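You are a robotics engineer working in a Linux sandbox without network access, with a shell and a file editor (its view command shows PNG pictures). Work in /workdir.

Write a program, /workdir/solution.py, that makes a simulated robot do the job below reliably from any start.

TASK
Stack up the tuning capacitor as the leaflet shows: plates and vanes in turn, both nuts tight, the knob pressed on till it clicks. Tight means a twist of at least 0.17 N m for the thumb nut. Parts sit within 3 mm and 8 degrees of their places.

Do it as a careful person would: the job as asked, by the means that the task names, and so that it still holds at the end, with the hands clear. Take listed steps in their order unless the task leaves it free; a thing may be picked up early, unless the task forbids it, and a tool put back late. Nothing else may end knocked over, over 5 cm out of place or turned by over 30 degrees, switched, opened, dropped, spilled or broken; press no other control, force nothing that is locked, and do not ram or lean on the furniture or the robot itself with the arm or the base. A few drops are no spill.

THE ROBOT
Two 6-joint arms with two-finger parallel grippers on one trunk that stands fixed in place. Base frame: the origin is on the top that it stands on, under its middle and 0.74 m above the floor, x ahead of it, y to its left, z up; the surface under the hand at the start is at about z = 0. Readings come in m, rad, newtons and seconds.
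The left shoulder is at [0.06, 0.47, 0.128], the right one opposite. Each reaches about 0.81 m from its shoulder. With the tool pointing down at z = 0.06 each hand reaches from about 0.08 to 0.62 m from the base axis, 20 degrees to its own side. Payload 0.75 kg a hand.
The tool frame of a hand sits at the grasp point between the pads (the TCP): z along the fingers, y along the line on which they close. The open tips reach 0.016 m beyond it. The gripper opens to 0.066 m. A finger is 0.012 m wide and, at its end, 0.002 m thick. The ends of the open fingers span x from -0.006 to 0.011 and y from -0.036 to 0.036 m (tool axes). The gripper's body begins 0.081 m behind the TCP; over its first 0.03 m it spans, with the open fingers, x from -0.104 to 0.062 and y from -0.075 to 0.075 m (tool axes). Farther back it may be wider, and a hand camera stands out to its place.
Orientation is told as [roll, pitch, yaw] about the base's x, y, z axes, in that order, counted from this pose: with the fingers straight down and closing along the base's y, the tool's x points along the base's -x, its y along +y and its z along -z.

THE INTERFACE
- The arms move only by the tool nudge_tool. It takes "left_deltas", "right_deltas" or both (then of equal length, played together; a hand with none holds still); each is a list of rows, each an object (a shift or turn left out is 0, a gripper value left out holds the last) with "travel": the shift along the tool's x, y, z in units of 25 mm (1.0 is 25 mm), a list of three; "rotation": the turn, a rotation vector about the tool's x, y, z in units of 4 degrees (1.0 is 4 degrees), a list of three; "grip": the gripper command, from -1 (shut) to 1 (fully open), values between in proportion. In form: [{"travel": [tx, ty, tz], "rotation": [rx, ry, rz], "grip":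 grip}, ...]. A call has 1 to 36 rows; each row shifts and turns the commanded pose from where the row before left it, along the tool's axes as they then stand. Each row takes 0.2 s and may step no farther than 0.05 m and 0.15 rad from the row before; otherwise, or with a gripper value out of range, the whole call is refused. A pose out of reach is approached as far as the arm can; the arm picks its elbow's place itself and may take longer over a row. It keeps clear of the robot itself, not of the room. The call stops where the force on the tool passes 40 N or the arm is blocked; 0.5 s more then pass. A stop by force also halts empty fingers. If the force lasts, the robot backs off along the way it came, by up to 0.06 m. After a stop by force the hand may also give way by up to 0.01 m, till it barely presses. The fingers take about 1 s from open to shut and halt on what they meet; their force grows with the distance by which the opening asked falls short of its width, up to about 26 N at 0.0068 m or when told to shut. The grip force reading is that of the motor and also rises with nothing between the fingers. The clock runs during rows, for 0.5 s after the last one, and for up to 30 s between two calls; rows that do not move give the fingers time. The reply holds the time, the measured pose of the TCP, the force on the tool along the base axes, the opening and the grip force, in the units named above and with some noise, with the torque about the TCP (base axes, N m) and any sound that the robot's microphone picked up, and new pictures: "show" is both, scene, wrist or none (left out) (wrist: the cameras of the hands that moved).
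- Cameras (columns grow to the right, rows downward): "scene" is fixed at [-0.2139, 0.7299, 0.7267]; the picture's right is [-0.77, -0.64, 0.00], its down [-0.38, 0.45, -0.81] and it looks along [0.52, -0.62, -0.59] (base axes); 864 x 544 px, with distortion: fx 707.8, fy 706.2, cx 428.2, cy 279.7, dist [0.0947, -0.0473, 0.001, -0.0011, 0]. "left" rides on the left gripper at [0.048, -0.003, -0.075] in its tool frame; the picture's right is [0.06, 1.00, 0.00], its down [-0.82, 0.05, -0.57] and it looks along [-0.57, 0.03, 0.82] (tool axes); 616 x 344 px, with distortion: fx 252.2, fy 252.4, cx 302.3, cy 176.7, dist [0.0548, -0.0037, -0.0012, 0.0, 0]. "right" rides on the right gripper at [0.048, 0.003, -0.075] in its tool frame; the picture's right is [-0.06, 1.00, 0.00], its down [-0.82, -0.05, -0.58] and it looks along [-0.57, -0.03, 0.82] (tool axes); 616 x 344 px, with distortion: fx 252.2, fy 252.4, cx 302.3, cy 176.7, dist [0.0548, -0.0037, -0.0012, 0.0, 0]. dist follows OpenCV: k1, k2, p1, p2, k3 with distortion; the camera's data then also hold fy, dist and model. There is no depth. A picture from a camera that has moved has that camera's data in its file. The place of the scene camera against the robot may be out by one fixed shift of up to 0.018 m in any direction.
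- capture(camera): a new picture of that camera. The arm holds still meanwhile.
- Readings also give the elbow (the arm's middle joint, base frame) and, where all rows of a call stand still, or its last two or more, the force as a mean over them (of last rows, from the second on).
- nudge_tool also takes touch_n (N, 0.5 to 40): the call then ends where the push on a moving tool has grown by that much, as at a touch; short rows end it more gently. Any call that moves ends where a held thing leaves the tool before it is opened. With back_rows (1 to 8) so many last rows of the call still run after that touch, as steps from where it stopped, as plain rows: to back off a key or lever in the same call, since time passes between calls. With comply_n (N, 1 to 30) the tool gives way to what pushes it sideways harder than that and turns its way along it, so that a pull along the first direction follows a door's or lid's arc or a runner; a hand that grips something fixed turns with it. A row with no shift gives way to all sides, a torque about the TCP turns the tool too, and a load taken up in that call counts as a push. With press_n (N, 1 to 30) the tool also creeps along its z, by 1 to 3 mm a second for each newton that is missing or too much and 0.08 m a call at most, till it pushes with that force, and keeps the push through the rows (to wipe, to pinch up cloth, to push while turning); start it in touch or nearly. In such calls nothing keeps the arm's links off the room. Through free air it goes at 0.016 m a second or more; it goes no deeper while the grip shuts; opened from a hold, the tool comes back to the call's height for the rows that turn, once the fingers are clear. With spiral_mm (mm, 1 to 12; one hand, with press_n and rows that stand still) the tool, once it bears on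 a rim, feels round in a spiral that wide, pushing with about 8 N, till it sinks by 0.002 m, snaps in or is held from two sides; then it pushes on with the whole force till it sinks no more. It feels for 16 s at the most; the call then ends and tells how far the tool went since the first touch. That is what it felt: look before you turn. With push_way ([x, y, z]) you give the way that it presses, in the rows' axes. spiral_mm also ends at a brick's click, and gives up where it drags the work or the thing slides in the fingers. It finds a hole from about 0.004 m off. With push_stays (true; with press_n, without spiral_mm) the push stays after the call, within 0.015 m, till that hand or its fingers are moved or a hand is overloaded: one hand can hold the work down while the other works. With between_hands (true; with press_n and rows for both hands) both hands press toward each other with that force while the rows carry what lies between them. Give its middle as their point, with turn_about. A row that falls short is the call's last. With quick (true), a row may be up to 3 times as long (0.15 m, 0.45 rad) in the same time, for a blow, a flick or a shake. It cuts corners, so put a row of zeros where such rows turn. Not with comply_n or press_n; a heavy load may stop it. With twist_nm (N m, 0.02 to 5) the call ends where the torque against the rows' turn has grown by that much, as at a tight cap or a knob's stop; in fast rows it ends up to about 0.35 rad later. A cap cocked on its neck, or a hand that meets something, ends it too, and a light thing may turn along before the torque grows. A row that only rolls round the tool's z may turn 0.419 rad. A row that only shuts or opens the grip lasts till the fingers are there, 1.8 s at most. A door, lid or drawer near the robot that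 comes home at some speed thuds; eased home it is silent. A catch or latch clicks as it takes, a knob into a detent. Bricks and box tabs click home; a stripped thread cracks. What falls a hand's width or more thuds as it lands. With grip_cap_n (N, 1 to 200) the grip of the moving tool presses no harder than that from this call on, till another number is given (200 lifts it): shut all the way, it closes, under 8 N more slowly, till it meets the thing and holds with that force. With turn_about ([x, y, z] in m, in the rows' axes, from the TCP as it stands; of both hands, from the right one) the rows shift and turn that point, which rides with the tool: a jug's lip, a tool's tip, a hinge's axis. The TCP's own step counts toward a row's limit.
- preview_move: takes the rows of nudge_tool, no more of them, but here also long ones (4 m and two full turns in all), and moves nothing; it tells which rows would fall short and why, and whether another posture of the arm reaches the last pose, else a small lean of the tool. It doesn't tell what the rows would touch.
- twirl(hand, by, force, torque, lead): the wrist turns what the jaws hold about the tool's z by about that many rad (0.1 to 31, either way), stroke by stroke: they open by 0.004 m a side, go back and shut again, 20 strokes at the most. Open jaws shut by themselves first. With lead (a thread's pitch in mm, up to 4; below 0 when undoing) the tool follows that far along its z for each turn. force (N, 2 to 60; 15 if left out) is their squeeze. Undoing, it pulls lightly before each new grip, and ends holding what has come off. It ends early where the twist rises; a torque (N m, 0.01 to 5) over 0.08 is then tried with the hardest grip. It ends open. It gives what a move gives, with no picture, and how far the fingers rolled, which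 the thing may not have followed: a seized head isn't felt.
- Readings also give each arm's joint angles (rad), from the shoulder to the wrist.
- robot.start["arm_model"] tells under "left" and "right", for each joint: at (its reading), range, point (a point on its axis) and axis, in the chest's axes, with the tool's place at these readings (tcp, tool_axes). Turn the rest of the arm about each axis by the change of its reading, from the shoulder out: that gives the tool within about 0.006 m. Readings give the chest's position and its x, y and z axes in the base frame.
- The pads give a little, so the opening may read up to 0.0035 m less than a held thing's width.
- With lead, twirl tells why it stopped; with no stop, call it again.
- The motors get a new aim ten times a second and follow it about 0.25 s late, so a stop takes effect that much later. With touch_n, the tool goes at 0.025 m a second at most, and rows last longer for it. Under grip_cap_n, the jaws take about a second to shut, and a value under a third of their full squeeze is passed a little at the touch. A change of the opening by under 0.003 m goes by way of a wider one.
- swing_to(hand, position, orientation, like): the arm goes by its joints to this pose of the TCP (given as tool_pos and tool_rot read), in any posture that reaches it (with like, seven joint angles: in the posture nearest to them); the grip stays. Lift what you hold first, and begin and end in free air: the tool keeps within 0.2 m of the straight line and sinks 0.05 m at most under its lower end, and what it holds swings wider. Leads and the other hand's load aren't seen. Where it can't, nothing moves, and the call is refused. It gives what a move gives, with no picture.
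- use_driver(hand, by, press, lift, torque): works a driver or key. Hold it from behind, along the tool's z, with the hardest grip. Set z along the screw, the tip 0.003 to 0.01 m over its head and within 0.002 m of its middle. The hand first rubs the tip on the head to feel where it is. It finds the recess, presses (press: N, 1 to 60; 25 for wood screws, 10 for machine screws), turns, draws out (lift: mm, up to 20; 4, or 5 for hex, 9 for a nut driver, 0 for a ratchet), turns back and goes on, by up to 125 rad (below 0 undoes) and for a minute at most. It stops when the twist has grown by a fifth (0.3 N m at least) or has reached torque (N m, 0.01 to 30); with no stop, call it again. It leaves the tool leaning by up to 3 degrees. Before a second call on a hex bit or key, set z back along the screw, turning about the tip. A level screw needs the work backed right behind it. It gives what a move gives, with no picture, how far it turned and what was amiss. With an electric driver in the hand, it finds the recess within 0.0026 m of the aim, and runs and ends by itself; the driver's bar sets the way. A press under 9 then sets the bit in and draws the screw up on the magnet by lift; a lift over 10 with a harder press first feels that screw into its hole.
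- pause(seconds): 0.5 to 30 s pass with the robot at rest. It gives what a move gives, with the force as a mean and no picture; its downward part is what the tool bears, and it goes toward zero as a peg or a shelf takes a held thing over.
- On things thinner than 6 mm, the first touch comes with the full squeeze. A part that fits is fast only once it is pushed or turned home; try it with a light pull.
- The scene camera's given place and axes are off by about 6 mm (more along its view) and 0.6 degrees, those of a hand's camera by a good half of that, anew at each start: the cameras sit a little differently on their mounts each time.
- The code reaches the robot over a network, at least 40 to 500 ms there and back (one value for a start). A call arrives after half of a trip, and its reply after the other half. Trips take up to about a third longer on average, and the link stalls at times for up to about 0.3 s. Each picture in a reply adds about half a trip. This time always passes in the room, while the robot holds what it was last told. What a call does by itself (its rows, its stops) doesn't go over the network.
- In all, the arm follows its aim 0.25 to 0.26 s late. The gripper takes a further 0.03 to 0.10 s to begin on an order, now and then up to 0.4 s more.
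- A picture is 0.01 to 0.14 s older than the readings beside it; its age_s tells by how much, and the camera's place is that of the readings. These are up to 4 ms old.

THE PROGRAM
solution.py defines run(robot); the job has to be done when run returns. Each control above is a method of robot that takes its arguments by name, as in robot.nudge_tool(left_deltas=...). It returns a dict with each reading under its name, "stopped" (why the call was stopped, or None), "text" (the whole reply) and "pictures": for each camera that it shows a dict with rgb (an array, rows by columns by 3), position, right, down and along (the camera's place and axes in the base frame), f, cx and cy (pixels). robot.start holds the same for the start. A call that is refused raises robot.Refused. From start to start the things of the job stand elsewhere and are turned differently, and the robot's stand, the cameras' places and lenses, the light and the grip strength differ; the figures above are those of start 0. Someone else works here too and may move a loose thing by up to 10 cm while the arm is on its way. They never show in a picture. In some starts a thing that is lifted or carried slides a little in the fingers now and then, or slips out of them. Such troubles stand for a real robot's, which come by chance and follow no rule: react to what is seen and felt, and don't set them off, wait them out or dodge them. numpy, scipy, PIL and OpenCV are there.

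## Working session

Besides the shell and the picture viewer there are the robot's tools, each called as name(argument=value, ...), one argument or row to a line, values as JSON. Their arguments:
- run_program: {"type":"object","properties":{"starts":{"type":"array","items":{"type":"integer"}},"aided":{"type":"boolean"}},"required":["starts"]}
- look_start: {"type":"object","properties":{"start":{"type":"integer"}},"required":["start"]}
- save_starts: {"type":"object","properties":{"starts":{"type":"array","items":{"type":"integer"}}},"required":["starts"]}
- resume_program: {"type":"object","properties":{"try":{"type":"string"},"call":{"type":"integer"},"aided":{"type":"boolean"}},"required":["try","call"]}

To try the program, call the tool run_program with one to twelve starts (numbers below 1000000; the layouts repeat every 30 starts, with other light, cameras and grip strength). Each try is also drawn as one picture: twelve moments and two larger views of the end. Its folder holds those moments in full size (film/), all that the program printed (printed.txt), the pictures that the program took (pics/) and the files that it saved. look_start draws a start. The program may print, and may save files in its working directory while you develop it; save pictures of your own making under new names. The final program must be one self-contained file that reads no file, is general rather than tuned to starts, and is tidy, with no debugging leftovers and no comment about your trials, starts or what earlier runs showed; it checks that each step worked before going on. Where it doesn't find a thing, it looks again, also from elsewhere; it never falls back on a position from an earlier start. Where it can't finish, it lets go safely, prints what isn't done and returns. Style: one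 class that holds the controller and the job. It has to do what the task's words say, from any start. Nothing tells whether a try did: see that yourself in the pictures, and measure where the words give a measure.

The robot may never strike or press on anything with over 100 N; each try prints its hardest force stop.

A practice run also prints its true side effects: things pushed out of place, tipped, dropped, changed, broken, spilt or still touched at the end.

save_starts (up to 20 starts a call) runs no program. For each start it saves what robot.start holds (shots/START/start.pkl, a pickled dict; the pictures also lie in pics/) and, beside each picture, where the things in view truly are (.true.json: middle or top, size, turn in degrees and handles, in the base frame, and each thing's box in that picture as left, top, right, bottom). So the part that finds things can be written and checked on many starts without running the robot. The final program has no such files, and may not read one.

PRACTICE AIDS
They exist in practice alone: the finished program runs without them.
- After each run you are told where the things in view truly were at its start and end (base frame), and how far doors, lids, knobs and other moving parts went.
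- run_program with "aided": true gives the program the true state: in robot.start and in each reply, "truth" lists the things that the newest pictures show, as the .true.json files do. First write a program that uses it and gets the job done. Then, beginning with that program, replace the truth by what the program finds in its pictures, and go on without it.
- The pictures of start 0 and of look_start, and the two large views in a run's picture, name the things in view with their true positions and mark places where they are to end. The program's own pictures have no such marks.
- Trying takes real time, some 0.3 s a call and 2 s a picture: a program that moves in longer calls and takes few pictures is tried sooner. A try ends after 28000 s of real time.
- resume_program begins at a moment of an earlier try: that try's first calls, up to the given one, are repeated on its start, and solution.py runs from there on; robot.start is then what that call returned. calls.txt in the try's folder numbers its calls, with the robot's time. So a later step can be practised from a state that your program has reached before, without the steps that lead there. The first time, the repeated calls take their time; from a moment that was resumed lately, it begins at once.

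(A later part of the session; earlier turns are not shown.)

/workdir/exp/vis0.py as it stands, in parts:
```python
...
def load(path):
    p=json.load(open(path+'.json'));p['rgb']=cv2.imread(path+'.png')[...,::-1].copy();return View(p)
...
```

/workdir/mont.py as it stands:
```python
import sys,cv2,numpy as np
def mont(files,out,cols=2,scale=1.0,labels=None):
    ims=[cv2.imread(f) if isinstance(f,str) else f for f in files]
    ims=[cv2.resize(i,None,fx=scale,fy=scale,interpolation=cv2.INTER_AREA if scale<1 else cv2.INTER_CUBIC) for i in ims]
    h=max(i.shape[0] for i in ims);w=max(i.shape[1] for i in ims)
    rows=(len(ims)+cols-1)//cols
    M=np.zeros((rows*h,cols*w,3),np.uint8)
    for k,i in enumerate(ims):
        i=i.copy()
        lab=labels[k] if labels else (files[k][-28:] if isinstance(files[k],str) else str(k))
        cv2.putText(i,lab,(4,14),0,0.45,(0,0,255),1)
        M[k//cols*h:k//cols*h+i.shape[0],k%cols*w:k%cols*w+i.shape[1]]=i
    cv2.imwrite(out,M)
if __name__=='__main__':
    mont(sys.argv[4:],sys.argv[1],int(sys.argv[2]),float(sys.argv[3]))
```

```bash
cd /workdir; grep -n "INJECT" runs/032_start*/trace.txt | cut -c1-120; cat tr.sh; cat pm.py
```

```text
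runs/032_start332/trace.txt:173:122 362s INJECT flip vane
runs/032_start332/trace.txt:287:215 578s INJECT plate [-2.2 4.6 -0.0]
runs/032_start332/trace.txt:423:360 1110s INJECT vane [3.2 -3.9 -0.0]
runs/032_start335/trace.txt:116:71 238s INJECT plate [-9.2 -4.4 -0.0]
runs/032_start335/trace.txt:461:358 1190s INJECT plate [-9.1 -1.2 0.0]
runs/032_start339/trace.txt:105:59 203s INJECT vane [5.4 -8.4 -0.0]
runs/032_start339/trace.txt:198:140 465s INJECT plate [9.0 1.8 0.0]
runs/032_start339/trace.txt:287:227 803s INJECT flip vane
runs/032_start339/trace.txt:349:265 917s INJECT plate [8.9 -2.1 0.0]
runs/032_start343/trace.txt:138:106 356s INJECT plate [-9.0 4.2 -0.0]
runs/032_start343/trace.txt:229:192 701s INJECT vane [15.7 -12.3 -0.0]
runs/032_start343/trace.txt:423:345 1212s INJECT plate [-9.1 -1.8 0.0]
runs/032_start344/trace.txt:203:148 442s INJECT plate [-9.0 -3.6 -0.0]
runs/032_start344/trace.txt:277:215 690s INJECT flip vane
runs/032_start344/trace.txt:336:252 794s INJECT plate [-9.0 -0.2 -0.0]
runs/032_start344/trace.txt:413:334 1142s INJECT vane [2.3 -4.5 -0.0]
runs/032_start351/trace.txt:163:109 378s INJECT plate [-9.7 -2.9 -0.0]
runs/032_start351/trace.txt:183:126 423s INJECT vane [-2.6 -4.3 -0.0]
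runs/032_start351/trace.txt:261:198 706s INJECT plate [-5.4 -1.8 0.0]
runs/032_start358/trace.txt:130:76 276s INJECT vane [-1.4 -4.8 -0.0]
runs/032_start358/trace.txt:250:180 587s INJECT vane [2.7 -9.6 -0.0]
runs/032_start358/trace.txt:341:256 877s INJECT plate [-2.0 -8.8 -0.0]
runs/032_start359/trace.txt:95:75 280s INJECT plate [2.9 -5.2 -0.0]
runs/032_start359/trace.txt:171:139 530s INJECT vane [3.2 -19.7 -0.0]
#!/bin/bash
# tr.sh RUN [from to]  : compact trace
grep -v " locate \| below \| load \| base \(left\|right\)\| fingers \| settle \| grasp \(left\|right\)\|s    \[" runs/$1/trace.txt | sed -e 's/; the commanded pose is now the measured one//; s/(the readings are from after the stop)//; s/\(SEAT.*\) (.*/\1/' | awk -v a=${2:-0} -v b=${3:-99999} '$1>=a && $1<=b' | cut -c1-150
# pm.py RUN scale cols call...   montage of the pictures taken at (or last before) these calls
import sys,pickle,glob,os
from mont import mont
def files(d):
    L=pickle.load(open(d+'/log.pkl','rb'));F={c:sorted((f for f in glob.glob(f'{d}/pics/*_{c}.png')),key=lambda f:int(os.path.basename(f).split('_')[0])) for c in('left','right','scene')}
    return {i:[F[c].pop(0) for c in r.get('pictures',{}) if F[c]] for i,r in enumerate(L) if r.get('pictures')}
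fs=[];lab=[]
for a in sys.argv[3:]:
    if '_start' in a: P=files('runs/'+a);run=a;continue
    i=max(k for k in P if k<=int(a));fs.append(P[i][0]);lab.append(f'{run} {i} {os.path.basename(P[i][0])}')
if os.path.exists('tmp/m1.png'): os.remove('tmp/m1.png')
mont(fs,'tmp/m1.png',int(sys.argv[2]),float(sys.argv[1]),lab)
```

```bash
cd /workdir; ./tr.sh 032_start332 114 145 | cut -c1-130; echo; ./tr.sh 032_start339 219 250| cut -c1-130; echo; ./tr.sh 032_start344 207 243| cut -c1-130
```

```text
114 344s SEAT plate 0.75 250 [-0.3 0.2 0.4 -9.9 2.0 -3.2] -0.20
114 344s ===== 3 vane 0
120 358s at grasp [-0.1624 -0.0413 -0.0027] [-0.7 -1.9 1.7 0.2 10.3 3.2] (-0.10 -0.40 1.70)
121 360s shut 0.0504 0.0519
122 362s INJECT flip vane
122 362s put down vane [0.4799 -0.5278 0.1023]
126 375s ===== 3 vane 1
127 380s flipped 0.0486 0.0624
127 380s LOST vane [0.4670 -0.5332 0.0000]
127 380s ===== 3 vane 2
128 383s flipped 0.88 0.78
133 392s at grasp [-0.3076 0.0384 -0.0258] [-0.3 -0.2 2.5 4.4 2.4 2.6] (0.50 -1.00 4.10)
134 394s shut 0.0508 0.0519
139 409s over [0.6 -0.0 5.8]
140 411s plunged [1.8 0.5 -11.3] 0.0113 (0.30 0.60 1.40)
141 413s lowered 0.0252 [0.1 0.1 25.2] (0.0000 1.30 0.70)
142 415s lowered -0.0020 [0.1307 0.0050 -0.2941] (-0.50 0.60 7.40)
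145 420s SEAT vane 0.81 147 [-0.3 -0.2 -0.4 -10.9 -20.2 -6.0] 0.0592
145 420s ===== 4 plate 0

219 786s SEAT plate 0.83 248 [0.3 0.5 0.3 13.9 -3.7 -2.3] -0.23
219 786s ===== 3 vane 0
220 791s flipped 0.84 0.69
225 799s at grasp [0.1361 -0.1807 0.0414] [0.5 -0.4 -2.2 -6.6 -7.2 -1.0] (7.00 1.30 3.10)
226 801s shut 0.0480 0.0519
227 803s INJECT flip vane
227 803s put down vane [0.5642 -0.3586 0.0629]
231 814s ===== 3 vane 1
232 819s flipped 0.0658 0.0533
232 819s LOST vane [0.5506 -0.3572 0.0000]
232 819s ===== 3 vane 2
233 823s flipped 0.90 0.85
238 832s at grasp [0.0078 0.0172 0.1244] [1.5 0.8 0.4 3.1 0.2 -3.2] (1.40 -0.40 1.80)
239 834s shut 0.0509 0.0519
245 850s over [0.6 -0.0 5.4]
246 852s plunged [-1.3 2.3 -13.6] 0.0011 (-0.40 -2.30 -1.10)
247 854s lowered 0.0252 [-0.1 1.2 22.4] (0.70 0.90 1.20)
248 856s lowered -0.0020 [0.9 1.2 0.8] (1.10 -1.20 13.50)

207 674s SEAT plate 0.84 250 [0.3 -0.3 0.0 -9.8 -0.7 -1.3] -0.0478
207 674s ===== 5 vane 0
213 686s at grasp [-0.2291 0.3616 0.2461] [-1.9 1.1 -2.9 4.5 -9.9 -7.3] (5.60 5.00 0.90)
214 688s shut 0.0481 0.0519
215 690s INJECT flip vane
215 690s put down vane [0.5449 -0.4336 0.0664]
219 704s ===== 5 vane 1
220 708s flipped 0.0446 0.0583
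220 708s LOST vane [0.5559 -0.4357 0.0000]
220 708s ===== 5 vane 2
221 712s flipped 0.92 0.77
223 714s flipped 0.19 0.13
224 717s LOST vane [0.3436 -0.2328 0.0080]
224 717s ===== 5 vane 3
227 732s found end plate 0 ((0.97 [0.1828 0.1820 0.0126]))
227 732s found plate 0 ((0.90 [0.3263 0.4417 0.0097]))
227 732s flipped 0.89 0.72
227 732s flipped 0.78 0.68
227 732s found vane 5 ((0.91 [0.4131 -0.1817 0.0137]) (0.84 [0.5107 -0.4794 0.0037]))
227 732s found knob 0 ((0.83 [0.4990 -0.1287 0.0123]))
227 732s found thumb nut 0 ((0.85 [0.4694 -0.0514 0.0144]) (0.73 [0.3252 -0.1453 0.0058]))
227 732s found collar 0 ((0.90 [0.2788 -0.4190 0.0063]))
228 737s flipped 0.90 0.80
232 744s at grasp [-0.0019 -0.0034 -0.0186] [-0.8 -0.1 -0.2 4.6 1.4 3.8] (-0.10 0.60 1.80)
233 746s shut 0.0507 0.0519
237 756s over [0.4 0.3 5.1]
238 759s plunged [0.8 -0.1 -12.4] 0.0006 (-0.20 -0.10 1.30)
239 761s lowered 0.0132 [-0.2 0.8 13.4] (0.30 1.10 0.70)
240 762s lowered -0.0020 [-0.3229 0.5959 -0.0361] (0.10 -1.30 3.40)
243 768s SEAT vane 0.76 128 [-0.1 0.2 -0.5 -18.3 6.2 -1.6] 0.0435
243 768s ===== 6 plate 0
```

```bash
cd /workdir; cat src/r_parts.py; cat src/n_see.py
```

```text
    # ------------------------------------------------------------ finding the loose parts

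    def unclaimed(self, above):
        """The cells of a view from above in which neither the capacitor nor a known part shows."""
        bodies = [apply(part.T, part.kind.points) for part in self.parts]
        bodies += [apply(self.base, BASE.points[BASE.points[:, 2] < 0.03])]
        bodies += [apply(self.base @ step.seat, step.kind.points) for step in self.stack]
        taken = cv2.dilate(np.max([silhouette(above.view, body) for body in bodies], 0), np.ones((4, 4)))
        return shows(Record(clear=1 - taken), project(above.view, apply(inv(above.view.T), above.grid)))

    def missing(self, kind):
        """How many parts of a kind are still wanted, and neither known to lie somewhere nor in a hand."""
        wanted = sum(step.kind is kind for step in assembly_steps()[len(self.stack):])
        return wanted - sum(thing is not None and thing.kind is kind for thing in self.parts + [arm.load for arm in self.arms])

    def find_parts(self, views, least):
        """Searches these views for the parts that are missing, the big kinds first; runners-up are kept as spares."""
        aboves = [above for above in map(from_above, views) if above is not None]
        tables = [self.open_table(above) for above in aboves]
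        for kind in (END_PLATE, PLATE, VANE, KNOB, NUT, COLLAR):
            missing, known, places, found = self.missing(kind), len(self.spares), [], []
            for above, table in zip(aboves, tables) if missing > 0 else ():
                above.allowed = table & self.unclaimed(above)
                places += likely_places(above, kind, 4)
            for place in sorted(places, key=lambda place: -place.merit)[:12 + 6 * missing]:
                if sum(part.score > 0.8 for part in found) >= missing:
                    break
                if not any(overlap(part, new_part(kind, place.T)) for part in found if part.score > 0.7 or kind.round):
                    found.append(self.spot(place, kind, aboves))
            for part in found:
                part.score -= 0.08 * sum(other.kind is kind and overlap(part, other) for other in self.lost)
            for part in sorted(found, key=lambda part: -part.score):
                if part.score > 0.35 and not any(overlap(part, other) for other in self.parts + self.spares[known:]):
                    (self.parts if part.score > least and self.missing(kind) > 0 else self.spares).append(part)
            self.log += found  #dbg
            self.say('found', kind.name, len(places), [(round(p.score, 2), apply(p.T, kind.middle)) for p in self.parts if p.kind is kind])  #dbg

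    def spot(self, place, kind, aboves):
        """The part at a likely place, scored by shape and colour; a small one is judged in several views."""
        def judged(view, T):
            fit = self.locate(view, kind, T, 0.01, True)
            if fit is None or abs(apply(fit.T, kind.middle)[2] - 0.012) > 0.035:
                return new_part(kind, T, 0.3)
            return new_part(kind, fit.T, min(fit.score + colour_merit(view, kind, fit.T), 0.2 + 1.4 * facing(view, kind, fit.T)))

        turns = [np.eye(4)] + [turned_about(np.eye(4), kind.middle, rot_z(np.pi))] * (len(kind.holes) > 1)
        part = max((judged(place.view, place.T @ about) for about in turns), key=lambda part: part.score)
        if kind.round and part.score > 0.4:
            middle = apply(place.T, kind.middle)
            others = [above.view for above in aboves if above.view is not place.view and open_at(above, middle, kind.radius)]
            others = [judged(view, place.T) for view in sorted(others, key=lambda view: norm(view.T[:3, 3] - middle))[:2]]
            score = (sum(other.score for other in (part, *others)) + 0.2) / (1.3 + len(others))
            part = max((part, *others), key=lambda part: part.score)
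            part.score = score
        return part

    def astray_in(self, views, kind):
        """A flat part that these views show in any attitude, rather on the capacitor than beside it; None if there is none."""
        def merit(part):
            covered = hides(capacitor, apply(part.T, kind.points), UP, -2).mean()
            if covered > 0.3 or any(likeness(part.T, twin) > 0.5 for T in known for twin in (T, *twins(kind, T))):
                return 0.0
            return part.score + 0.3 * (part.score > ASTRAY_SCORE and apply(part.T, kind.middle)[2] > 0.016)

        capacitor, bases = stacked_shape(self.stack), [self.base_below(view) for view in views]
        views = [Record(**{**vars(view), 'T': inv(self.base if base is None else base) @ view.T})
                 for view, base in zip(views, bases)]
        others = [(step.kind, step.seat) for step in self.stack] + [(part.kind, inv(self.base) @ part.T) for part in self.parts]
        known = [T for other, T in others if other is kind]
        poses = voted_poses(edge_votes(views, kind, capacitor, [(other.shape, T) for other, T in others]), kind, 40)
        part = max((joint_fit(views, kind, T, capacitor) for T in poses), key=merit)
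        part = max((part, *(joint_fit(views, kind, T, capacitor) for T in twins(kind, part.T))), key=merit)
        self.say('astray', kind.name, part.score, merit(part), apply(self.base @ part.T, kind.middle), tilt_of(part.T) / DEG, part.all)  #dbg
        if merit(part) < ASTRAY_SCORE:
            return None
        part.astray, part.T = part.T, self.base @ part.T
        return part

    # ------------------------------------------------------------ seeing

    def look(self, arm, q=None, **options):
        """Travels to q, if given, and takes a picture with the hand's camera."""
        if q is None or not self.travel(arm, q, show='wrist', still=2, **options):
            self.send(arm, [], still=1 + 2 * bool(options), show='wrist', **options)
        return self.wrist_view(arm, self.reply)

    def wrist_view(self, arm, reply):
        view = view_of(reply['pictures'][arm.hand])
        view.arm, view.q, view.width = arm, arm.q, arm.width
        view.T = true_tool(arm, arm.q) @ camera_seat(arm)
        mask_fingers(view, camera_seat(arm), max(arm.width, 0.002))
        view.mat = mat_mask(view)
        view.mat_colour = np.log(np.median(view.image[view.mat], 0) + 4) if view.mat.any() else np.log(np.full(3, 100))
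        return view

    def survey(self, turned=0.0, height=0.3):
        """Pictures from high up that together show the whole table."""
        views = []
        for arm in self.arms:
            self.make_way(arm)
            poses = [pose(rot_z(heading * arm.side + turned) @ DOWN, (x, y * arm.side, height)) for x, y, heading in SURVEY]
            readings = [q for q in (readings_for(arm, T) for T in poses) if q is not None and self.clearance(arm, q) > 0.02]
            views += [self.look(arm, q, grip=OPEN) for q in sorted(readings, key=lambda q: q[5])]
        return views

    def look_around(self, target, distance, count):
        """Pictures of a place from count sides, taken by the nearer arm."""
        arm = min(self.arms, key=lambda arm: norm(arm.shoulder - target))
        options, views = self.viewpoints(arm, target, distance, 18 * DEG, 0.02), []
        self.make_way(arm)
        while options and len(views) < count:
            views.append(self.look(arm, next_viewpoint(options, [view.q for view in views]).q, grip=OPEN))
        return views

    def map_table(self, views):
        """Finds the bare mat, the walls at its edges and the leaflet, by what is now known of the arms."""
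        for view in views:
            view.T = true_tool(view.arm, view.q) @ camera_seat(view.arm)
        self.mat = np.any([mat_at(view, GRID) > 0 for view in views], 0)
        solid = cv2.morphologyEx(self.mat.astype(np.uint8), cv2.MORPH_OPEN, np.ones((5, 5)))
        self.back_wall = GRID[solid.sum(1) > 25, 0, 0].max()
        self.side_wall = GRID[0, solid.sum(0) > 25, 1].min()
        self.table_edge = GRID[0, solid.sum(0) > 25, 1].max()
        self.leaflet = fit_leaflet(views)
        self.say('map', self.back_wall, self.side_wall, self.table_edge, twist_of(self.leaflet))  #dbg

    def viewpoints(self, arm, target, distance, angle, margin):
        """Readings from which the camera sees target at this distance, this angle off the tool's axis."""
        outward = rot_z(np.arctan2(*(target - arm.shoulder)[1::-1]))
        sight = np.array([-np.sin(angle), 0, np.cos(angle)])
        found = []
        for lean, sideways in itertools.product((0, -0.35, 0.3, 0.6, 0.85), (0, -0.3, 0.3)):
            for heading in np.arange(-5, 6) * 0.55:
                rot = outward @ turn((sideways, -lean, 0)) @ rot_z(heading) @ DOWN
                way = rot @ sight
                T = pose(rot, target - distance * way - rot @ arm.seat[:3, 3])
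                q = readings_for(arm, T) if way[2] < -0.55 and T[2, 3] > 0.045 + margin else None
                if q is not None and self.clearance(arm, q) > margin:
                    found.append(Record(q=q, way=way, lean=np.hypot(lean, sideways)))
        return found

    def sight_fingers(self, view):
        """Measures how the camera sits on the hand from the outline of the open fingers."""
        arm, shape, given = view.arm, finger_shape(view.width), inv(view.arm.seat)
        bare = Record(**{**vars(view), 'clear': np.pad(np.ones_like(view.clear)[4:-4, 4:-4], 4), 'responses': None})
        guesses = [shift(x, y, z) @ given for x, y in itertools.product((-0.006, 0, 0.006), repeat=2)
                   for z in np.arange(-10, 11) * 0.0025]
        fits = [fit_shape(bare, shape, T, [0.01] * 3 + [0.005] * 3, (5, 4, 3, 2, 2, 1.5), prior=given)
                for T in search(bare, shape, guesses, 10, 8)]
        fit = max(fits, key=lambda fit: fit.score)
        if fit.score > max(0.6, arm.seat_score):
            arm.errors[12:18], arm.seat_score = twist_of(inv(fit.T) @ given), fit.score
            self.sightings = [s for s in self.sightings if s.arm is not arm or s.mark is not None]
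            self.sightings.append(sighting_of(view, fit, None, [0.00006] * 3 + [0.0006] * 3))
        self.say('fingers', arm.hand, fit.score, twist_of(inv(fit.T) @ given) * 1e3)  #dbg

    def sight_base(self, view, doubt):
        """Fits the base in a wrist view, where it is expected within doubt (m); None if it is not there."""
        T = inv(view.T) @ self.base
        steps = (-1, 0, 1) if doubt > 0.006 else (0,)
        guesses = [turned_about(T @ shift(z=0.5 * doubt * z), BASE.middle, turn(np.array(tip) * min(2 * doubt, 0.06)))
                   for z in steps for tip in itertools.product(steps, repeat=3)]
        span = min(doubt * view.f[0] / norm(T[:3, 3]) * 1.5 + 3, 60)
        fit = best_fit(view, stacked_shape(self.stack), guesses, span, [0.01] * 3 + [0.1] * 3)
        self.say('base', view.arm.hand, fit and (fit.score, fit.count, twist_of(inv(T) @ fit.T) * 1e3))  #dbg
        return fit if fit is not None and fit.score > 0.5 and fit.count > 60 else None

    def calibrate(self, arm, count, doubt):
        """Looks at the base from count sides, and learns from that where the base, the tool and the camera are."""
        self.make_way(arm)
        taken, good = [], 0
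        while good < count and len(taken) < 2 + 2 * good:
            target = apply(self.base, (0, 0, 0.03))
            options = (self.viewpoints(arm, target, 0.22, 20 * DEG, 0.015 + doubt)
                       or self.viewpoints(arm, target, 0.3, 30 * DEG, 0.015 + doubt))
            if not options:
                break
            taken.append(next_viewpoint(options, taken).q)
            view = self.look(arm, taken[-1], grip=OPEN)
            if arm.seat_score < 0.88:
                self.sight_fingers(view)
            fit = self.sight_base(view, doubt)
            if fit is not None:
                self.sightings.append(sighting_of(view, fit, len(self.marks) - 1, [0.0003] * 3 + [0.002] * 3))
                self.marks = adjust(self.arms, self.sightings, self.marks)
                self.base = self.marks[-1]
                good += 1
                doubt = max(0.005, doubt / 2.2)
        self.say('calibrated', arm.hand, arm.errors[:6] / DEG, arm.errors[12:15] * 1e3, twist_of(self.base))  #dbg
        return good >= min(count, 3)

    def locate(self, view, kind, T, doubt, thorough):
        """Fits a loose part that is expected within doubt (m) of T; thorough, it tries all leans and turns."""
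        middle = apply(T, kind.middle)
        if not thorough:
            rotations = [T[:3, :3] @ turn(tip) for tip in 0.1 * np.vstack([np.zeros(3), np.eye(3), -np.eye(3)])]
            heights = middle[2] + np.array([-0.003, 0.003])
        else:
            leans = (0.2, 0.45, 0.8, 1.57) + (2.4,) * (kind is NUT) if kind.round else (0.2, 0.42)
            tips = [np.eye(3)] + [turn(rot_z(a)[:, 0] * lean) for lean in leans
                                  for a in np.arange(0, 6.2, np.pi / (8 if lean == 1.57 else 4))]
            yaws = (0,) if kind.round else yaw_of(T if T[2, 2] > 0 else T @ pose(kind.flip)) + np.array([-0.09, 0, 0.09])
            rotations = [tip @ rot_z(yaw) for tip in tips for yaw in yaws]
            heights = (0.006, 0.014, 0.022) if kind.round else (0.008, 0.019)
        back = inv(view.T)
        guesses = [back @ pose(rot, (*middle[:2], z) - rot @ kind.middle) for rot in rotations for z in heights]
        span = min(doubt * view.f[0] / norm(apply(back, middle)) + 3, 50)
        covers = [(stacked_shape(self.stack) if norm(middle - self.base[:3, 3]) < 0.12 else BASE.shape, back @ self.base)]
        fit = best_fit(view, kind.shape, guesses, span, [0.01] * 3 + [0.2] * 3, covers, 8)
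        if kind.round:
            upright = [back @ shift(*middle[:2], z - kind.middle[2]) for z in heights]
            fit = plainer(best_fit(view, kind.shape, upright, span, [0.01] * 3 + [0.005] * 3, covers), fit)
            if kind is NUT and fit is not None and norm(fit.T[:3, 3]) < 0.24:
                overturned = [turned_about(T, kind.middle, rot_y(np.pi)) for T in upright]
                other = best_fit(view, kind.shape, overturned, span, [0.01] * 3 + [0.005] * 3, covers)
                fit = other if other is not None and other.score > max(0.62, fit.score - 0.12) else fit
        elif thorough and kind.flip is not None and any(part.kind is kind for part in self.lost):
            overturned = [turned_about(T, kind.middle, kind.flip) for T in guesses]
            other = best_fit(view, kind.shape, overturned, span, [0.01] * 3 + [0.2] * 3, covers, 8)
            self.say('flipped', fit and fit.score, other and other.score)  #dbg
            fit = other if fit is None or other is not None and other.score > fit.score + 0.04 else fit
        self.say('locate', kind.name, fit and (fit.score, fit.count, apply(view.T @ fit.T, kind.middle), tilt_of(view.T @ fit.T) / DEG))  #dbg
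        if fit is None or fit.score < kind.least_score or fit.count < 25:
            return None
        return placed_fit(view, kind, fit)

    def sight_part(self, view, part, least):
        """Improves what is known of a part's pose by a close view; tells whether the part is there."""
        seen = self.locate(view, part.kind, part.T, 0.005, False) if part.views or part.astray is not None else None
        if part.astray is not None and (seen is None or seen.score < 0.7 or facing(view, part.kind, seen.T) < 0.5):
            base = self.base_below(view)
            part.T = part.T if base is None else base @ part.astray
            return True
        if seen is None or seen.score < 0.7:
            fits = [seen, self.locate(view, part.kind, part.T, 0.015, True)]
            seen = max((fit for fit in fits if fit is not None), key=lambda fit: fit.score, default=None)
        if seen is None or seen.score < least or seen.score + colour_merit(view, part.kind, seen.T) < part.kind.least_score - 0.08:
            return False
        seen = seen if part.spread is None else fuse(part.kind, part, seen)
        part.T, part.spread, part.score, part.views = seen.T, seen.spread, seen.score, part.views[-3:] + [view]
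        sight = apply(part.T, part.kind.middle) - view.T[:3, 3]
        part.T = shift(*sight / sight[2] * max(0.0, -0.001 - lowest_point(part))) @ part.T
        return True

    def examine(self, part):
        """Looks from several sides at a small part that shows poorly from above; tells whether it is there."""
        def score(view):
            fit = self.locate(view, part.kind, part.T, 0.015, True)
            return 0 if fit is None else fit.score

        views = self.look_around(apply(part.T, part.kind.middle), 0.17, 3) if part.kind.round else []
        part.spread = None
        return bool(views) and self.sight_part(max(views, key=score), part, part.kind.sure_score - 0.05)

    def base_below(self, view):
        """The base's pose as the hand over it sees it, past the part that it carries; None if it is not there."""
        load = view.arm.load
        covers = [] if load is None else [(load.kind.shape, inv(camera_seat(view.arm)) @ load.T)]
        expected = inv(view.T) @ self.base
        sigma = (0.003, 0.003, 0.001, 0.004, 0.004, 0.03)
        for span, turns, least in ((12, 1, 0.5), (40, 4, 0.65)):
            guesses = [expected @ flat(0, 0, yaw) for yaw in np.arange(-turns, turns + 1) * 0.035]
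            fit = best_fit(view, stacked_shape(self.stack), guesses, span, sigma, covers, 2)
            self.say('below', fit and (fit.score, fit.count, twist_of(inv(expected) @ fit.T) * 1e3))  #dbg
            if fit is not None and fit.score > least and fit.count > 25:
                seen = view.T @ fit.T
                if fit.count > 50 and np.linalg.norm(apply(seen, PINS) - apply(self.base, PINS), axis=1).max() > 0.005:
                    self.base = flat(*seen[:2, 3], yaw_of(seen))
                return seen
        return None

    def base_beside(self, arm, above):
        """The base's pose, seen from beside the pose above, for a carried part may hide it; the hand ends at above."""
        seen = None
        self.retreat(arm, above, still=0)
        for aside in (0.08, -0.08):
            q = readings_for(arm, shift(z=0.02) @ above @ shift(y=aside))
            if seen is None and q is not None and self.clearance(arm, q, arm.width, arm.load) > 0.008:
                self.move(arm, [q], still=3, show='wrist')
                seen = self.base_below(self.wrist_view(arm, self.reply))
                self.retreat(arm, above, still=0)
        return seen

    def inspect_load(self, view, doubt):
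        """Measures how the carried part sits in the hand; tells whether it is there."""
        arm, load = view.arm, view.arm.load
        seat = camera_seat(arm)
        contact = apply(inv(load.T), (0.003, 0, TIP - 0.004))
        tips = np.vstack([np.zeros(3), np.eye(3), -np.eye(3), 2 * np.eye(3)[:2], -2 * np.eye(3)[:2]]) * 20 * doubt
        guesses = [inv(seat) @ shift(z=z) @ turned_about(load.T, contact, turn(tip)) for tip in tips for z in (-doubt / 2, doubt / 2)]
        fit = best_fit(view, load.kind.shape, guesses, 3 + doubt * 3500, [0.003] * 3 + [0.1] * 3)
        if load.kind.round:
            fit = plainer(best_fit(view, load.kind.shape, guesses[:2], 3 + doubt * 3500, [0.003] * 3 + [0.005] * 3), fit)
        self.say('load', fit and (fit.score, fit.count, twist_of(inv(load.T) @ seat @ fit.T) * 1e3))  #dbg
        if fit is None or fit.score < load.kind.least_score - 0.1 or fit.count < 15:
            return False
        load.T = seat @ fit.T
        return True
```

```bash
cd /workdir; ./tr.sh 032_start359 139 260 | cut -c1-170 | head -70; grep -a "TRUE" runs/032_start359/trace.txt
```

```text
139 530s INJECT vane [3.2 -19.7 -0.0]
142 534s LOST vane [0.2018 -0.0100 0.0000]
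145 538s SEAT vane 0.20 166 [0.2 -0.0 35.5 5.8 -0.3 -1.0] -0.37
148 554s calibrated right [0.7 0.8 -0.5 -3.3 0.2 1.1] [0.6 2.5 0.7] [0.2 0.0 -0.0 0.0 0.0 1.1]
153 578s calibrated left [0.8 -0.1 -0.1 -2.7 -0.8 -1.7] [-2.4 5.0 4.0] [0.2 0.0 -0.0 0.0 0.0 1.1]
154 580s SEAT vane 0.0000 0 [0.0000 0.0000 0.0000 0.0000 0.0000 0.0000] -1.00
156 589s LOST vane [0.1827 0.0040 0.0000]
165 638s astray vane 0.27 0.27 [0.2486 -0.1009 0.0046] 130.46 ((0.46 138) (0.45 129) (0.56 34) (0.48 111) (0.43 87) (0.0000 0))
165 638s TRUE (([0.1300 -0.1290 0.0120] 15))
168 669s found end plate 0 ((0.98 [0.3586 0.2572 0.0190]))
168 669s found plate 0 ((0.95 [0.3084 -0.0096 0.0089]) (0.90 [0.4609 0.4443 0.0148]) (0.0000 [0.0436 -0.2071 0.0060]))
168 669s flipped 0.89 0.80
168 669s found vane 3 ((1.01 [0.5037 -0.2402 0.0033]) (1.00 [0.4027 0.1200 0.0068]) (0.89 [0.2860 -0.1755 0.0129]))
168 669s found knob 0 ((0.93 [0.1147 -0.1239 0.0107]))
168 669s found thumb nut 0 ((0.88 [0.1465 -0.2284 0.0054]) (0.67 [0.3946 -0.3442 0.0029]))
168 669s found collar 0 ((0.92 [0.3630 -0.0114 0.0021]))
168 669s found end plate 0 ((0.98 [0.3586 0.2572 0.0190]))
168 669s found plate 0 ((0.95 [0.3084 -0.0096 0.0089]) (0.90 [0.4609 0.4443 0.0148]) (0.0000 [0.0436 -0.2071 0.0060]))
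168 669s found vane 0 ((1.01 [0.5037 -0.2402 0.0033]) (1.00 [0.4027 0.1200 0.0068]) (0.89 [0.2860 -0.1755 0.0129]))
168 669s found knob 0 ((0.93 [0.1147 -0.1239 0.0107]))
168 669s found thumb nut 0 ((0.88 [0.1465 -0.2284 0.0054]) (0.67 [0.3946 -0.3442 0.0029]))
168 669s found collar 0 ((0.92 [0.3630 -0.0114 0.0021]))
173 699s found end plate 0 ((0.98 [0.3586 0.2572 0.0190]))
173 699s found plate 0 ((0.95 [0.3084 -0.0096 0.0089]) (0.90 [0.4609 0.4443 0.0148]) (0.0000 [0.0436 -0.2071 0.0060]))
173 699s flipped 0.91 0.73
173 699s found vane 6 ((1.01 [0.5037 -0.2402 0.0033]) (1.00 [0.4027 0.1200 0.0068]) (0.89 [0.2860 -0.1755 0.0129]))
173 699s found knob 0 ((0.93 [0.1147 -0.1239 0.0107]))
173 699s found thumb nut 0 ((0.88 [0.1465 -0.2284 0.0054]) (0.67 [0.3946 -0.3442 0.0029]))
173 699s found collar 0 ((0.92 [0.3630 -0.0114 0.0021]))
173 699s found end plate 0 ((0.98 [0.3586 0.2572 0.0190]))
173 699s found plate 0 ((0.95 [0.3084 -0.0096 0.0089]) (0.90 [0.4609 0.4443 0.0148]) (0.0000 [0.0436 -0.2071 0.0060]))
173 699s found vane 0 ((1.01 [0.5037 -0.2402 0.0033]) (1.00 [0.4027 0.1200 0.0068]) (0.89 [0.2860 -0.1755 0.0129]))
173 699s found knob 0 ((0.93 [0.1147 -0.1239 0.0107]))
173 699s found thumb nut 0 ((0.88 [0.1465 -0.2284 0.0054]) (0.67 [0.3946 -0.3442 0.0029]))
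173 699s found collar 0 ((0.92 [0.3630 -0.0114 0.0021]))
186 744s found end plate 0 ((0.98 [0.3586 0.2572 0.0190]))
186 744s found plate 0 ((0.95 [0.3084 -0.0096 0.0089]) (0.90 [0.4609 0.4443 0.0148]) (0.0000 [0.0436 -0.2071 0.0060]))
186 744s flipped 0.87 0.75
186 744s found vane 4 ((1.01 [0.5037 -0.2402 0.0033]) (1.00 [0.4027 0.1200 0.0068]) (0.89 [0.2860 -0.1755 0.0129]))
186 744s found knob 0 ((0.93 [0.1147 -0.1239 0.0107]))
186 744s found thumb nut 0 ((0.88 [0.1465 -0.2284 0.0054]) (0.67 [0.3946 -0.3442 0.0029]))
186 744s found collar 0 ((0.92 [0.3630 -0.0114 0.0021]))
198 786s found end plate 0 ((0.98 [0.3586 0.2572 0.0190]))
198 786s found plate 0 ((0.95 [0.3084 -0.0096 0.0089]) (0.90 [0.4609 0.4443 0.0148]) (0.0000 [0.0436 -0.2071 0.0060]))
198 786s flipped 0.68 0.59
198 786s flipped 0.62 0.55
198 786s flipped 0.53 0.62
198 786s flipped 0.51 0.63
198 786s found vane 4 ((1.01 [0.5037 -0.2402 0.0033]) (1.00 [0.4027 0.1200 0.0068]) (0.89 [0.2860 -0.1755 0.0129]))
198 786s found knob 0 ((0.93 [0.1147 -0.1239 0.0107]))
198 786s found thumb nut 0 ((0.88 [0.1465 -0.2284 0.0054]) (0.67 [0.3946 -0.3442 0.0029]))
198 786s found collar 0 ((0.92 [0.3630 -0.0114 0.0021]))
210 829s found end plate 0 ((0.98 [0.3586 0.2572 0.0190]))
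210 829s found plate 0 ((0.95 [0.3084 -0.0096 0.0089]) (0.90 [0.4609 0.4443 0.0148]) (0.0000 [0.0436 -0.2071 0.0060]))
210 829s found vane 0 ((1.01 [0.5037 -0.2402 0.0033]) (1.00 [0.4027 0.1200 0.0068]) (0.89 [0.2860 -0.1755 0.0129]))
210 829s found knob 0 ((0.93 [0.1147 -0.1239 0.0107]))
210 829s found thumb nut 0 ((0.88 [0.1465 -0.2284 0.0054]) (0.67 [0.3946 -0.3442 0.0029]))
210 829s found collar 0 ((0.92 [0.3630 -0.0114 0.0021]))
221 868s found end plate 0 ((0.98 [0.3586 0.2572 0.0190]))
221 868s found plate 0 ((0.95 [0.3084 -0.0096 0.0089]) (0.90 [0.4609 0.4443 0.0148]) (0.0000 [0.0436 -0.2071 0.0060]))
221 868s flipped 0.85 0.72
221 868s found vane 6 ((1.01 [0.5037 -0.2402 0.0033]) (1.00 [0.4027 0.1200 0.0068]) (0.89 [0.2860 -0.1755 0.0129]))
221 868s found knob 0 ((0.93 [0.1147 -0.1239 0.0107]))
221 868s found thumb nut 0 ((0.88 [0.1465 -0.2284 0.0054]) (0.67 [0.3946 -0.3442 0.0029]))
221 868s found collar 0 ((0.92 [0.3630 -0.0114 0.0021]))
234 914s found end plate 0 ((0.98 [0.3586 0.2572 0.0190]))
234 914s found plate 0 ((0.95 [0.3084 -0.0096 0.0089]) (0.90 [0.4609 0.4443 0.0148]) (0.0000 [0.0436 -0.2071 0.0060]))
234 914s found vane 0 ((1.01 [0.5037 -0.2402 0.0033]) (1.00 [0.4027 0.1200 0.0068]) (0.89 [0.2860 -0.1755 0.0129]))
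234 914s found knob 0 ((0.93 [0.1147 -0.1239 0.0107]))
234 914s found thumb nut 0 ((0.88 [0.1465 -0.2284 0.0054]) (0.67 [0.3946 -0.3442 0.0029]))
92 348s TRUE (([0.3060 -0.0060 0.0060] 0) ([0.1810 0.0020 0.0440] 105))
115 451s TRUE (([0.3060 -0.0060 0.0060] 0))
165 638s TRUE (([0.1300 -0.1290 0.0120] 15))
```

```bash
cd /workdir; ./tr.sh 032_start358 326 400 | cut -c1-170 | head -50; cat src/h_find.py | head -110
```

```text
326 1195s SEAT plate 0.80 249 [0.4 0.2 0.6 -5.5 4.8 -1.0] -0.24
326 1195s ===== 5 vane 0
326 1195s ===== 5 vane 1
328 1202s flipped 0.17 0.18
328 1202s LOST vane [0.0871 -0.1582 0.0000]
328 1202s ===== 5 vane 2
329 1208s flipped 0.0940 0.0899
329 1208s LOST vane [0.5098 -0.3455 0.0000]
329 1208s ===== 5 vane 3
333 1237s found end plate 0 ((0.99 [0.3977 0.1363 0.0172]))
333 1237s found plate 0 ((0.0000 [0.4941 -0.4755 0.0060]))
333 1237s flipped 0.62 0.66
333 1237s flipped 0.57 0.61
333 1237s flipped 0.56 0.62
333 1237s found vane 3 ()
333 1237s found knob 0 ((0.67 [0.1221 -0.2613 0.0112]))
333 1237s found thumb nut 0 ((0.77 [0.3257 -0.3523 0.0146]) (0.74 [0.1798 -0.1850 0.0027]))
333 1237s found collar 0 ((0.81 [0.3654 -0.1876 0.0074]))
333 1237s found end plate 0 ((0.99 [0.3977 0.1363 0.0172]))
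333 1237s found plate 0 ((0.0000 [0.4941 -0.4755 0.0060]))
333 1237s found vane 0 ()
333 1237s found knob 0 ((0.67 [0.1221 -0.2613 0.0112]))
333 1237s found thumb nut 0 ((0.77 [0.3257 -0.3523 0.0146]) (0.74 [0.1798 -0.1850 0.0027]))
333 1237s found collar 0 ((0.81 [0.3654 -0.1876 0.0074]))
337 1269s found end plate 0 ((0.99 [0.3977 0.1363 0.0172]))
337 1269s found plate 0 ((0.0000 [0.4941 -0.4755 0.0060]))
337 1269s flipped 0.60 0.61
337 1269s flipped 0.62 0.64
337 1269s found vane 2 ()
337 1269s found knob 0 ((0.67 [0.1221 -0.2613 0.0112]))
337 1269s found thumb nut 0 ((0.77 [0.3257 -0.3523 0.0146]) (0.74 [0.1798 -0.1850 0.0027]))
337 1269s found collar 0 ((0.81 [0.3654 -0.1876 0.0074]))
337 1269s found end plate 0 ((0.99 [0.3977 0.1363 0.0172]))
337 1269s found plate 0 ((0.0000 [0.4941 -0.4755 0.0060]))
337 1269s found vane 0 ()
337 1269s found knob 0 ((0.67 [0.1221 -0.2613 0.0112]))
337 1269s found thumb nut 0 ((0.77 [0.3257 -0.3523 0.0146]) (0.74 [0.1798 -0.1850 0.0027]))
337 1269s found collar 0 ((0.81 [0.3654 -0.1876 0.0074]))
341 1301s found end plate 0 ((0.99 [0.3977 0.1363 0.0172]))
341 1301s found plate 0 ((0.0000 [0.4941 -0.4755 0.0060]))
341 1301s flipped 0.56 0.57
341 1301s flipped 0.68 0.64
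341 1301s flipped 0.53 0.63
341 1301s flipped 0.47 0.60
341 1301s found vane 4 ()
341 1301s found knob 0 ((0.67 [0.1221 -0.2613 0.0112]))
341 1301s found thumb nut 0 ((0.77 [0.3257 -0.3523 0.0146]) (0.74 [0.1798 -0.1850 0.0027]))
341 1301s found collar 0 ((0.81 [0.3654 -0.1876 0.0074]))
341 1301s found end plate 0 ((0.99 [0.3977 0.1363 0.0172]))
341 1301s found plate 0 ((0.0000 [0.4941 -0.4755 0.0060]))


# ---------------------------------------------------------------- finding things anywhere in a picture

FINE = 0.002


def from_above(view, z=0.012):
    """The picture redrawn on a square grid at height z, x along its rows; None if it shows no table."""
    shown = GRID[mat_at(view, GRID, 0.55) != 0]
    if len(shown) < 200:
        return None
    spans = [np.arange(low - 0.02, high + 0.02, FINE) for low, high in zip(shown.min(0)[:2], shown.max(0)[:2])]
    grid = np.stack(np.meshgrid(*spans, z, indexing='ij'), -1)[:, :, 0]
    pixels = project(view, apply(inv(view.T), grid)).astype(np.float32)
    smooth = cv2.GaussianBlur(view.image, (0, 0), 0.3 * FINE * view.f[0] / view.T[2, 3])
    return Record(view=view, grid=grid, image=cv2.remap(smooth, pixels[..., 0], pixels[..., 1], cv2.INTER_LINEAR),
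                  clear=(mat_at(view, grid, 0.55) != 0).astype(np.uint8), allowed=None, responses=None)


def colour_match(view, colours, kind):
    """Near 1 for colours that a kind can have; brightness, redness and yellowness are taken against the mat's."""
    red, green, blue = np.moveaxis(np.log(colours + 4) - view.mat_colour, -1, 0)
    traits = np.stack([green, red - green, green - blue], -1)
    low, high = np.transpose(kind.colour)
    excess = np.maximum(np.maximum(low - traits, traits - high), 0) / (0.15, 0.05, 0.05)
    return np.exp(-0.5 * (excess ** 2).sum(-1))


def silhouette(view, points):
    """The mask of the pixels that a convex body with these corners (base frame) covers."""
    mask, pixels = np.zeros_like(view.clear), project(view, apply(inv(view.T), points))
    if shows(view, pixels).any():
        cv2.fillConvexPoly(mask, cv2.convexHull(np.rint(np.clip(pixels, -2000, 2000)).astype(np.int32)), 1)
    return mask


def colour_merit(view, kind, T):
    """About 0 if a part at T (base frame) has its colour and that colour ends at its outline; else below."""
    body = silhouette(view, apply(T, kind.points))
    distance = cv2.distanceTransform(1 - body, cv2.DIST_L2, 3)
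    inside, around = (body > 0) & (view.clear > 0), (distance > 1.5) & (distance < 2.5 + np.sqrt(body.sum()) / 4) & (view.clear > 0)
    if not inside.any() or not around.any():
        return -1.0
    shares = [colour_match(view, view.image[where], kind).mean() for where in (inside, around)]
    return 0.6 * min(shares[0] - 0.6, 0.1) - (1.2 if kind is COLLAR else 0.5) * shares[1]


def peaks(scores, least, most):
    """The cells of the highest local maxima."""
    rows, columns = np.nonzero((scores >= cv2.dilate(scores, np.ones((11, 11)))) & (scores > least))
    order = np.argsort(-scores[rows, columns])[:most]
    return list(zip(rows[order], columns[order]))


def outline_match(above, kind):
    """For each cell: how well a level part with its middle there matches the edges, and at which turn."""
    edges = kind.shape.edges
    rims = edges[(edges[:, 9] >= 0) & (edges[:, 5] == 0) & (edges[:, 2] < 25)]
    rims = rims[::1 + len(rims) // 90]
    pad, (height, width) = int(kind.radius / FINE) + 2, above.clear.shape
    responses = np.pad(edge_responses(above), ((0, 0), (pad, pad), (pad, pad)), constant_values=0.15)
    best, yaws = np.zeros((height, width), np.float32), np.zeros((height, width))
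    for yaw in np.arange(72) * 5 * DEG:
        cells = np.rint((rims[:, :3] * MM - kind.middle) @ rot_z(yaw).T / FINE).astype(int) + pad
        normals = rims[:, 6:9] @ rot_z(yaw).T
        bins = np.rint(np.arctan2(normals[:, 0], normals[:, 1]) / np.pi * 8).astype(int) % 8
        scores = np.zeros_like(best)
        for index, (row, column, _) in zip(bins, cells):
            scores += responses[index, row:row + height, column:column + width]
        yaws[scores > best] = yaw
        best = np.maximum(best, scores)
    return best / len(rims), yaws


def open_at(above, point, radius):
    """Whether nearly all within radius of a point is open to be searched in this view from above."""
    near = np.linalg.norm(above.grid[..., :2] - point[:2], axis=-1) < radius
    return (above.allowed & near).sum() > 0.7 * np.pi * (radius / FINE) ** 2


def likely_places(above, kind, most):
    """Level poses in which a part may lie: flat kinds go by outline and colour, round ones by a spot of colour."""
    if not above.allowed.any():
        return []
    match = colour_match(above.view, above.image, kind).astype(np.float32)
    if kind.round:
        size = kind.points[:, 0].max() / FINE
        scores = cv2.GaussianBlur(match * above.allowed, (0, 0), 0.5 * size) - cv2.GaussianBlur(match, (0, 0), 1.4 * size)
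        yaws = np.zeros_like(scores)
    else:
        scores, yaws = outline_match(above, kind)
        scores *= 0.6 + 0.4 * np.minimum(1.5 * cv2.GaussianBlur(match * above.allowed, (0, 0), 5), 1)
    return [Record(view=above.view, T=flat(*above.grid[cell][:2], yaws[cell]) @ shift(*-kind.middle[:2]), merit=scores[cell])
            for cell in peaks(scores * above.allowed, 0.12 if kind.round else 0.25, most)]


def facing(view, kind, T):
    """How squarely a view shows a flat part at T (base frame), from 0 (edge-on) to 1; a round part always shows well."""
    return 1.0 if kind.round else abs(T[:3, 2] @ unit(apply(T, kind.middle) - view.T[:3, 3]))


# ---------------------------------------------------------------- finding a flat part in any attitude, in several views at once

VOXEL, ASTRAY_SCORE = 0.003, 0.39
VOXELS = np.stack(np.meshgrid(np.arange(-20, 56), np.arange(-50, 51), np.arange(-50, 51), indexing='ij')[::-1], -1) * VOXEL
DIRECTIONS = np.array([(rot_z(2.4 * n) @ rot_y(np.arccos(n / 72)))[:, 2] for n in range(72)])


def unexplained(view, kind, bodies):
```

```bash
cd /workdir; grep -a "put down\|LOST\|INJECT\|TRUE\|astray" runs/032_start358/trace.txt | cut -c1-160; python - <<'E'
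import pickle
L=pickle.load(open('runs/032_start358/log.pkl','rb'))
for i in range(326,len(L)):
    T=L[i].get('truth') or []
    print(i,L[i]['call'],list(L[i].get('pictures') or []),[(t['name'][:7],t['centre'],t['tilt']) for t in T if 'vane' in t['name'] or 'notch' in t['name'] and t['centre'][2]<.02])
E
awk '$1>=328 && $1<=333' runs/032_start358/trace.txt | grep -a "locate" | cut -c1-140
```

```text
49 205s LOST plate [0.1247 0.1236 -0.0002]
76 276s INJECT vane [-1.4 -4.8 -0.0]
79 280s LOST vane [0.3248 -0.0683 0.0000]
91 328s LOST vane [0.3206 -0.0419 0.0000]
100 382s astray vane 0.56 0.56 [0.3848 -0.1402 0.0144] 161.32 ((0.84 133) (0.77 167) (0.91 81) (0.96 84) (0.71 169) (0.81 166))
100 382s TRUE (([0.1920 -0.1050 0.0060] 0) ([0.3860 -0.1340 0.0140] 161))
109 417s put down vane [0.1003 -0.1601 0.0743]
132 475s LOST plate [0.2458 0.3710 0.0088]
148 513s put down plate [0.5251 0.2519 0.0216]
180 587s INJECT vane [2.7 -9.6 -0.0]
183 592s LOST vane [0.3287 -0.0661 0.0000]
202 672s LOST vane [0.3208 -0.0420 0.0000]
212 732s astray vane 0.54 0.54 [0.4056 -0.1311 0.0125] 165.41 ((0.86 158) (0.76 161) (0.70 51) (0.96 55) (0.73 161) (0.82 169))
212 732s TRUE (([0.1920 -0.1050 0.0060] 0) ([0.4060 -0.1240 0.0120] 165))
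219 761s put down vane [0.5130 -0.3565 0.0857]
256 877s INJECT plate [-2.0 -8.8 -0.0]
259 882s LOST plate [0.2896 -0.0279 0.0000]
276 962s LOST plate [0.3207 -0.0421 0.0000]
285 1018s astray plate 0.52 0.82 [0.3196 -0.0432 0.0671] 114.41 ((0.62 205) (0.66 245) (0.74 262) (0.66 228) (0.55 241) (0.67 217))
285 1018s TRUE (([0.3190 -0.0380 0.0670] 114))
294 1059s put down plate [0.5177 -0.4614 0.0328]
298 1069s LOST plate [0.3203 -0.0382 0.0692]
307 1126s astray plate 0.36 0.36 [0.4936 -0.0432 0.0042] 29.25 ((0.0400 47) (0.77 210) (0.0000 0) (0.0000 0) (0.65 214) (0.0000 0))
307 1126s TRUE ()
328 1202s LOST vane [0.0871 -0.1582 0.0000]
329 1208s LOST vane [0.5098 -0.3455 0.0000]
326 nudge_tool ['left'] [('notched', [0.506, -0.486, 0.006], 0), ('brass v', [0.33, -0.052, 0.041], 0), ('brass v', [0.517, -0.276, 0.006], 178), ('brass v', [0.092, -0.189, 0.006], 180), ('brass v', [0.33, -0.052, 0.029], 0)]
327 nudge_tool [] [('notched', [0.506, -0.486, 0.006], 0), ('brass v', [0.33, -0.052, 0.041], 0), ('brass v', [0.517, -0.276, 0.006], 178), ('brass v', [0.092, -0.189, 0.006], 180), ('brass v', [0.33, -0.052, 0.029], 0)]
328 nudge_tool ['right'] [('notched', [0.506, -0.486, 0.006], 0), ('brass v', [0.33, -0.052, 0.041], 0), ('brass v', [0.517, -0.276, 0.006], 178), ('brass v', [0.092, -0.189, 0.006], 180), ('brass v', [0.33, -0.052, 0.029], 0), ('vane bo', [0.32, -0.31, 0.005], 0)]
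329 nudge_tool ['right'] [('notched', [0.506, -0.486, 0.006], 0), ('brass v', [0.33, -0.052, 0.041], 0), ('brass v', [0.517, -0.276, 0.006], 178), ('brass v', [0.092, -0.189, 0.006], 180), ('brass v', [0.33, -0.052, 0.029], 0), ('vane bo', [0.32, -0.31, 0.005], 0)]
330 nudge_tool ['right'] [('notched', [0.506, -0.486, 0.006], 0), ('brass v', [0.33, -0.052, 0.041], 0), ('brass v', [0.517, -0.276, 0.006], 178), ('brass v', [0.092, -0.189, 0.006], 180), ('brass v', [0.33, -0.052, 0.029], 0)]
331 nudge_tool ['right'] [('notched', [0.506, -0.486, 0.006], 0), ('brass v', [0.33, -0.052, 0.041], 0), ('brass v', [0.517, -0.276, 0.006], 178), ('brass v', [0.092, -0.189, 0.006], 180), ('brass v', [0.33, -0.052, 0.029], 0), ('vane bo', [0.32, -0.31, 0.005], 0)]
332 nudge_tool [] [('notched', [0.506, -0.486, 0.006], 0), ('brass v', [0.33, -0.052, 0.041], 0), ('brass v', [0.517, -0.276, 0.006], 178), ('brass v', [0.092, -0.189, 0.006], 180), ('brass v', [0.33, -0.052, 0.029], 0), ('vane bo', [0.32, -0.31, 0.005], 0)]
333 nudge_tool ['right'] [('notched', [0.506, -0.486, 0.006], 0), ('brass v', [0.33, -0.052, 0.041], 0), ('brass v', [0.517, -0.276, 0.006], 178), ('brass v', [0.092, -0.189, 0.006], 180), ('brass v', [0.33, -0.052, 0.029], 0), ('vane bo', [0.32, -0.31, 0.005], 0)]
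334 nudge_tool ['right'] [('notched', [0.506, -0.486, 0.006], 0), ('brass v', [0.33, -0.052, 0.041], 0), ('brass v', [0.517, -0.276, 0.006], 178), ('brass v', [0.092, -0.189, 0.006], 180), ('brass v', [0.33, -0.052, 0.029], 0)]
335 nudge_tool ['right'] [('notched', [0.506, -0.486, 0.006], 0), ('brass v', [0.33, -0.052, 0.041], 0), ('brass v', [0.517, -0.276, 0.006], 178), ('brass v', [0.092, -0.189, 0.006], 180), ('brass v', [0.33, -0.052, 0.029], 0), ('vane bo', [0.32, -0.31, 0.005], 0)]
336 nudge_tool [] [('notched', [0.506, -0.486, 0.006], 0), ('brass v', [0.33, -0.052, 0.041], 0), ('brass v', [0.517, -0.276, 0.006], 178), ('brass v', [0.092, -0.189, 0.006], 180), ('brass v', [0.33, -0.052, 0.029], 0), ('vane bo', [0.32, -0.31, 0.005], 0)]
337 nudge_tool ['right'] [('notched', [0.506, -0.486, 0.006], 0), ('brass v', [0.33, -0.052, 0.041], 0), ('brass v', [0.517, -0.276, 0.006], 178), ('brass v', [0.092, -0.189, 0.006], 180), ('brass v', [0.33, -0.052, 0.029], 0), ('vane bo', [0.32, -0.31, 0.005], 0)]
338 nudge_tool ['right'] [('notched', [0.506, -0.486, 0.006], 0), ('brass v', [0.33, -0.052, 0.041], 0), ('brass v', [0.517, -0.276, 0.006], 178), ('brass v', [0.092, -0.189, 0.006], 180), ('brass v', [0.33, -0.052, 0.029], 0)]
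339 nudge_tool ['right'] [('notched', [0.506, -0.486, 0.006], 0), ('brass v', [0.33, -0.052, 0.041], 0), ('brass v', [0.517, -0.276, 0.006], 178), ('brass v', [0.092, -0.189, 0.006], 180), ('brass v', [0.33, -0.052, 0.029], 0), ('vane bo', [0.32, -0.31, 0.005], 0)]
340 nudge_tool [] [('notched', [0.506, -0.486, 0.006], 0), ('brass v', [0.33, -0.052, 0.041], 0), ('brass v', [0.517, -0.276, 0.006], 178), ('brass v', [0.092, -0.189, 0.006], 180), ('brass v', [0.33, -0.052, 0.029], 0), ('vane bo', [0.32, -0.31, 0.005], 0)]
341 nudge_tool ['right'] [('notched', [0.506, -0.486, 0.006], 0), ('brass v', [0.33, -0.052, 0.041], 0), ('brass v', [0.517, -0.276, 0.006], 178), ('brass v', [0.092, -0.189, 0.006], 180), ('brass v', [0.33, -0.052, 0.029], 0), ('vane bo', [0.32, -0.31, 0.005], 0)]
328 1202s locate vane (0.17 152 [0.0858 -0.1597 0.0066] 24.02)
329 1208s locate vane (0.0940 173 [0.5283 -0.3464 0.0116] 20.51)
333 1237s locate vane (0.62 108 [0.2038 0.1253 0.0130] 24.94)
333 1237s locate vane (0.57 138 [0.4981 -0.2641 -0.0075] 28.57)
333 1237s locate vane (0.62 64 [0.2065 0.1134 0.0245] 152.92)
```

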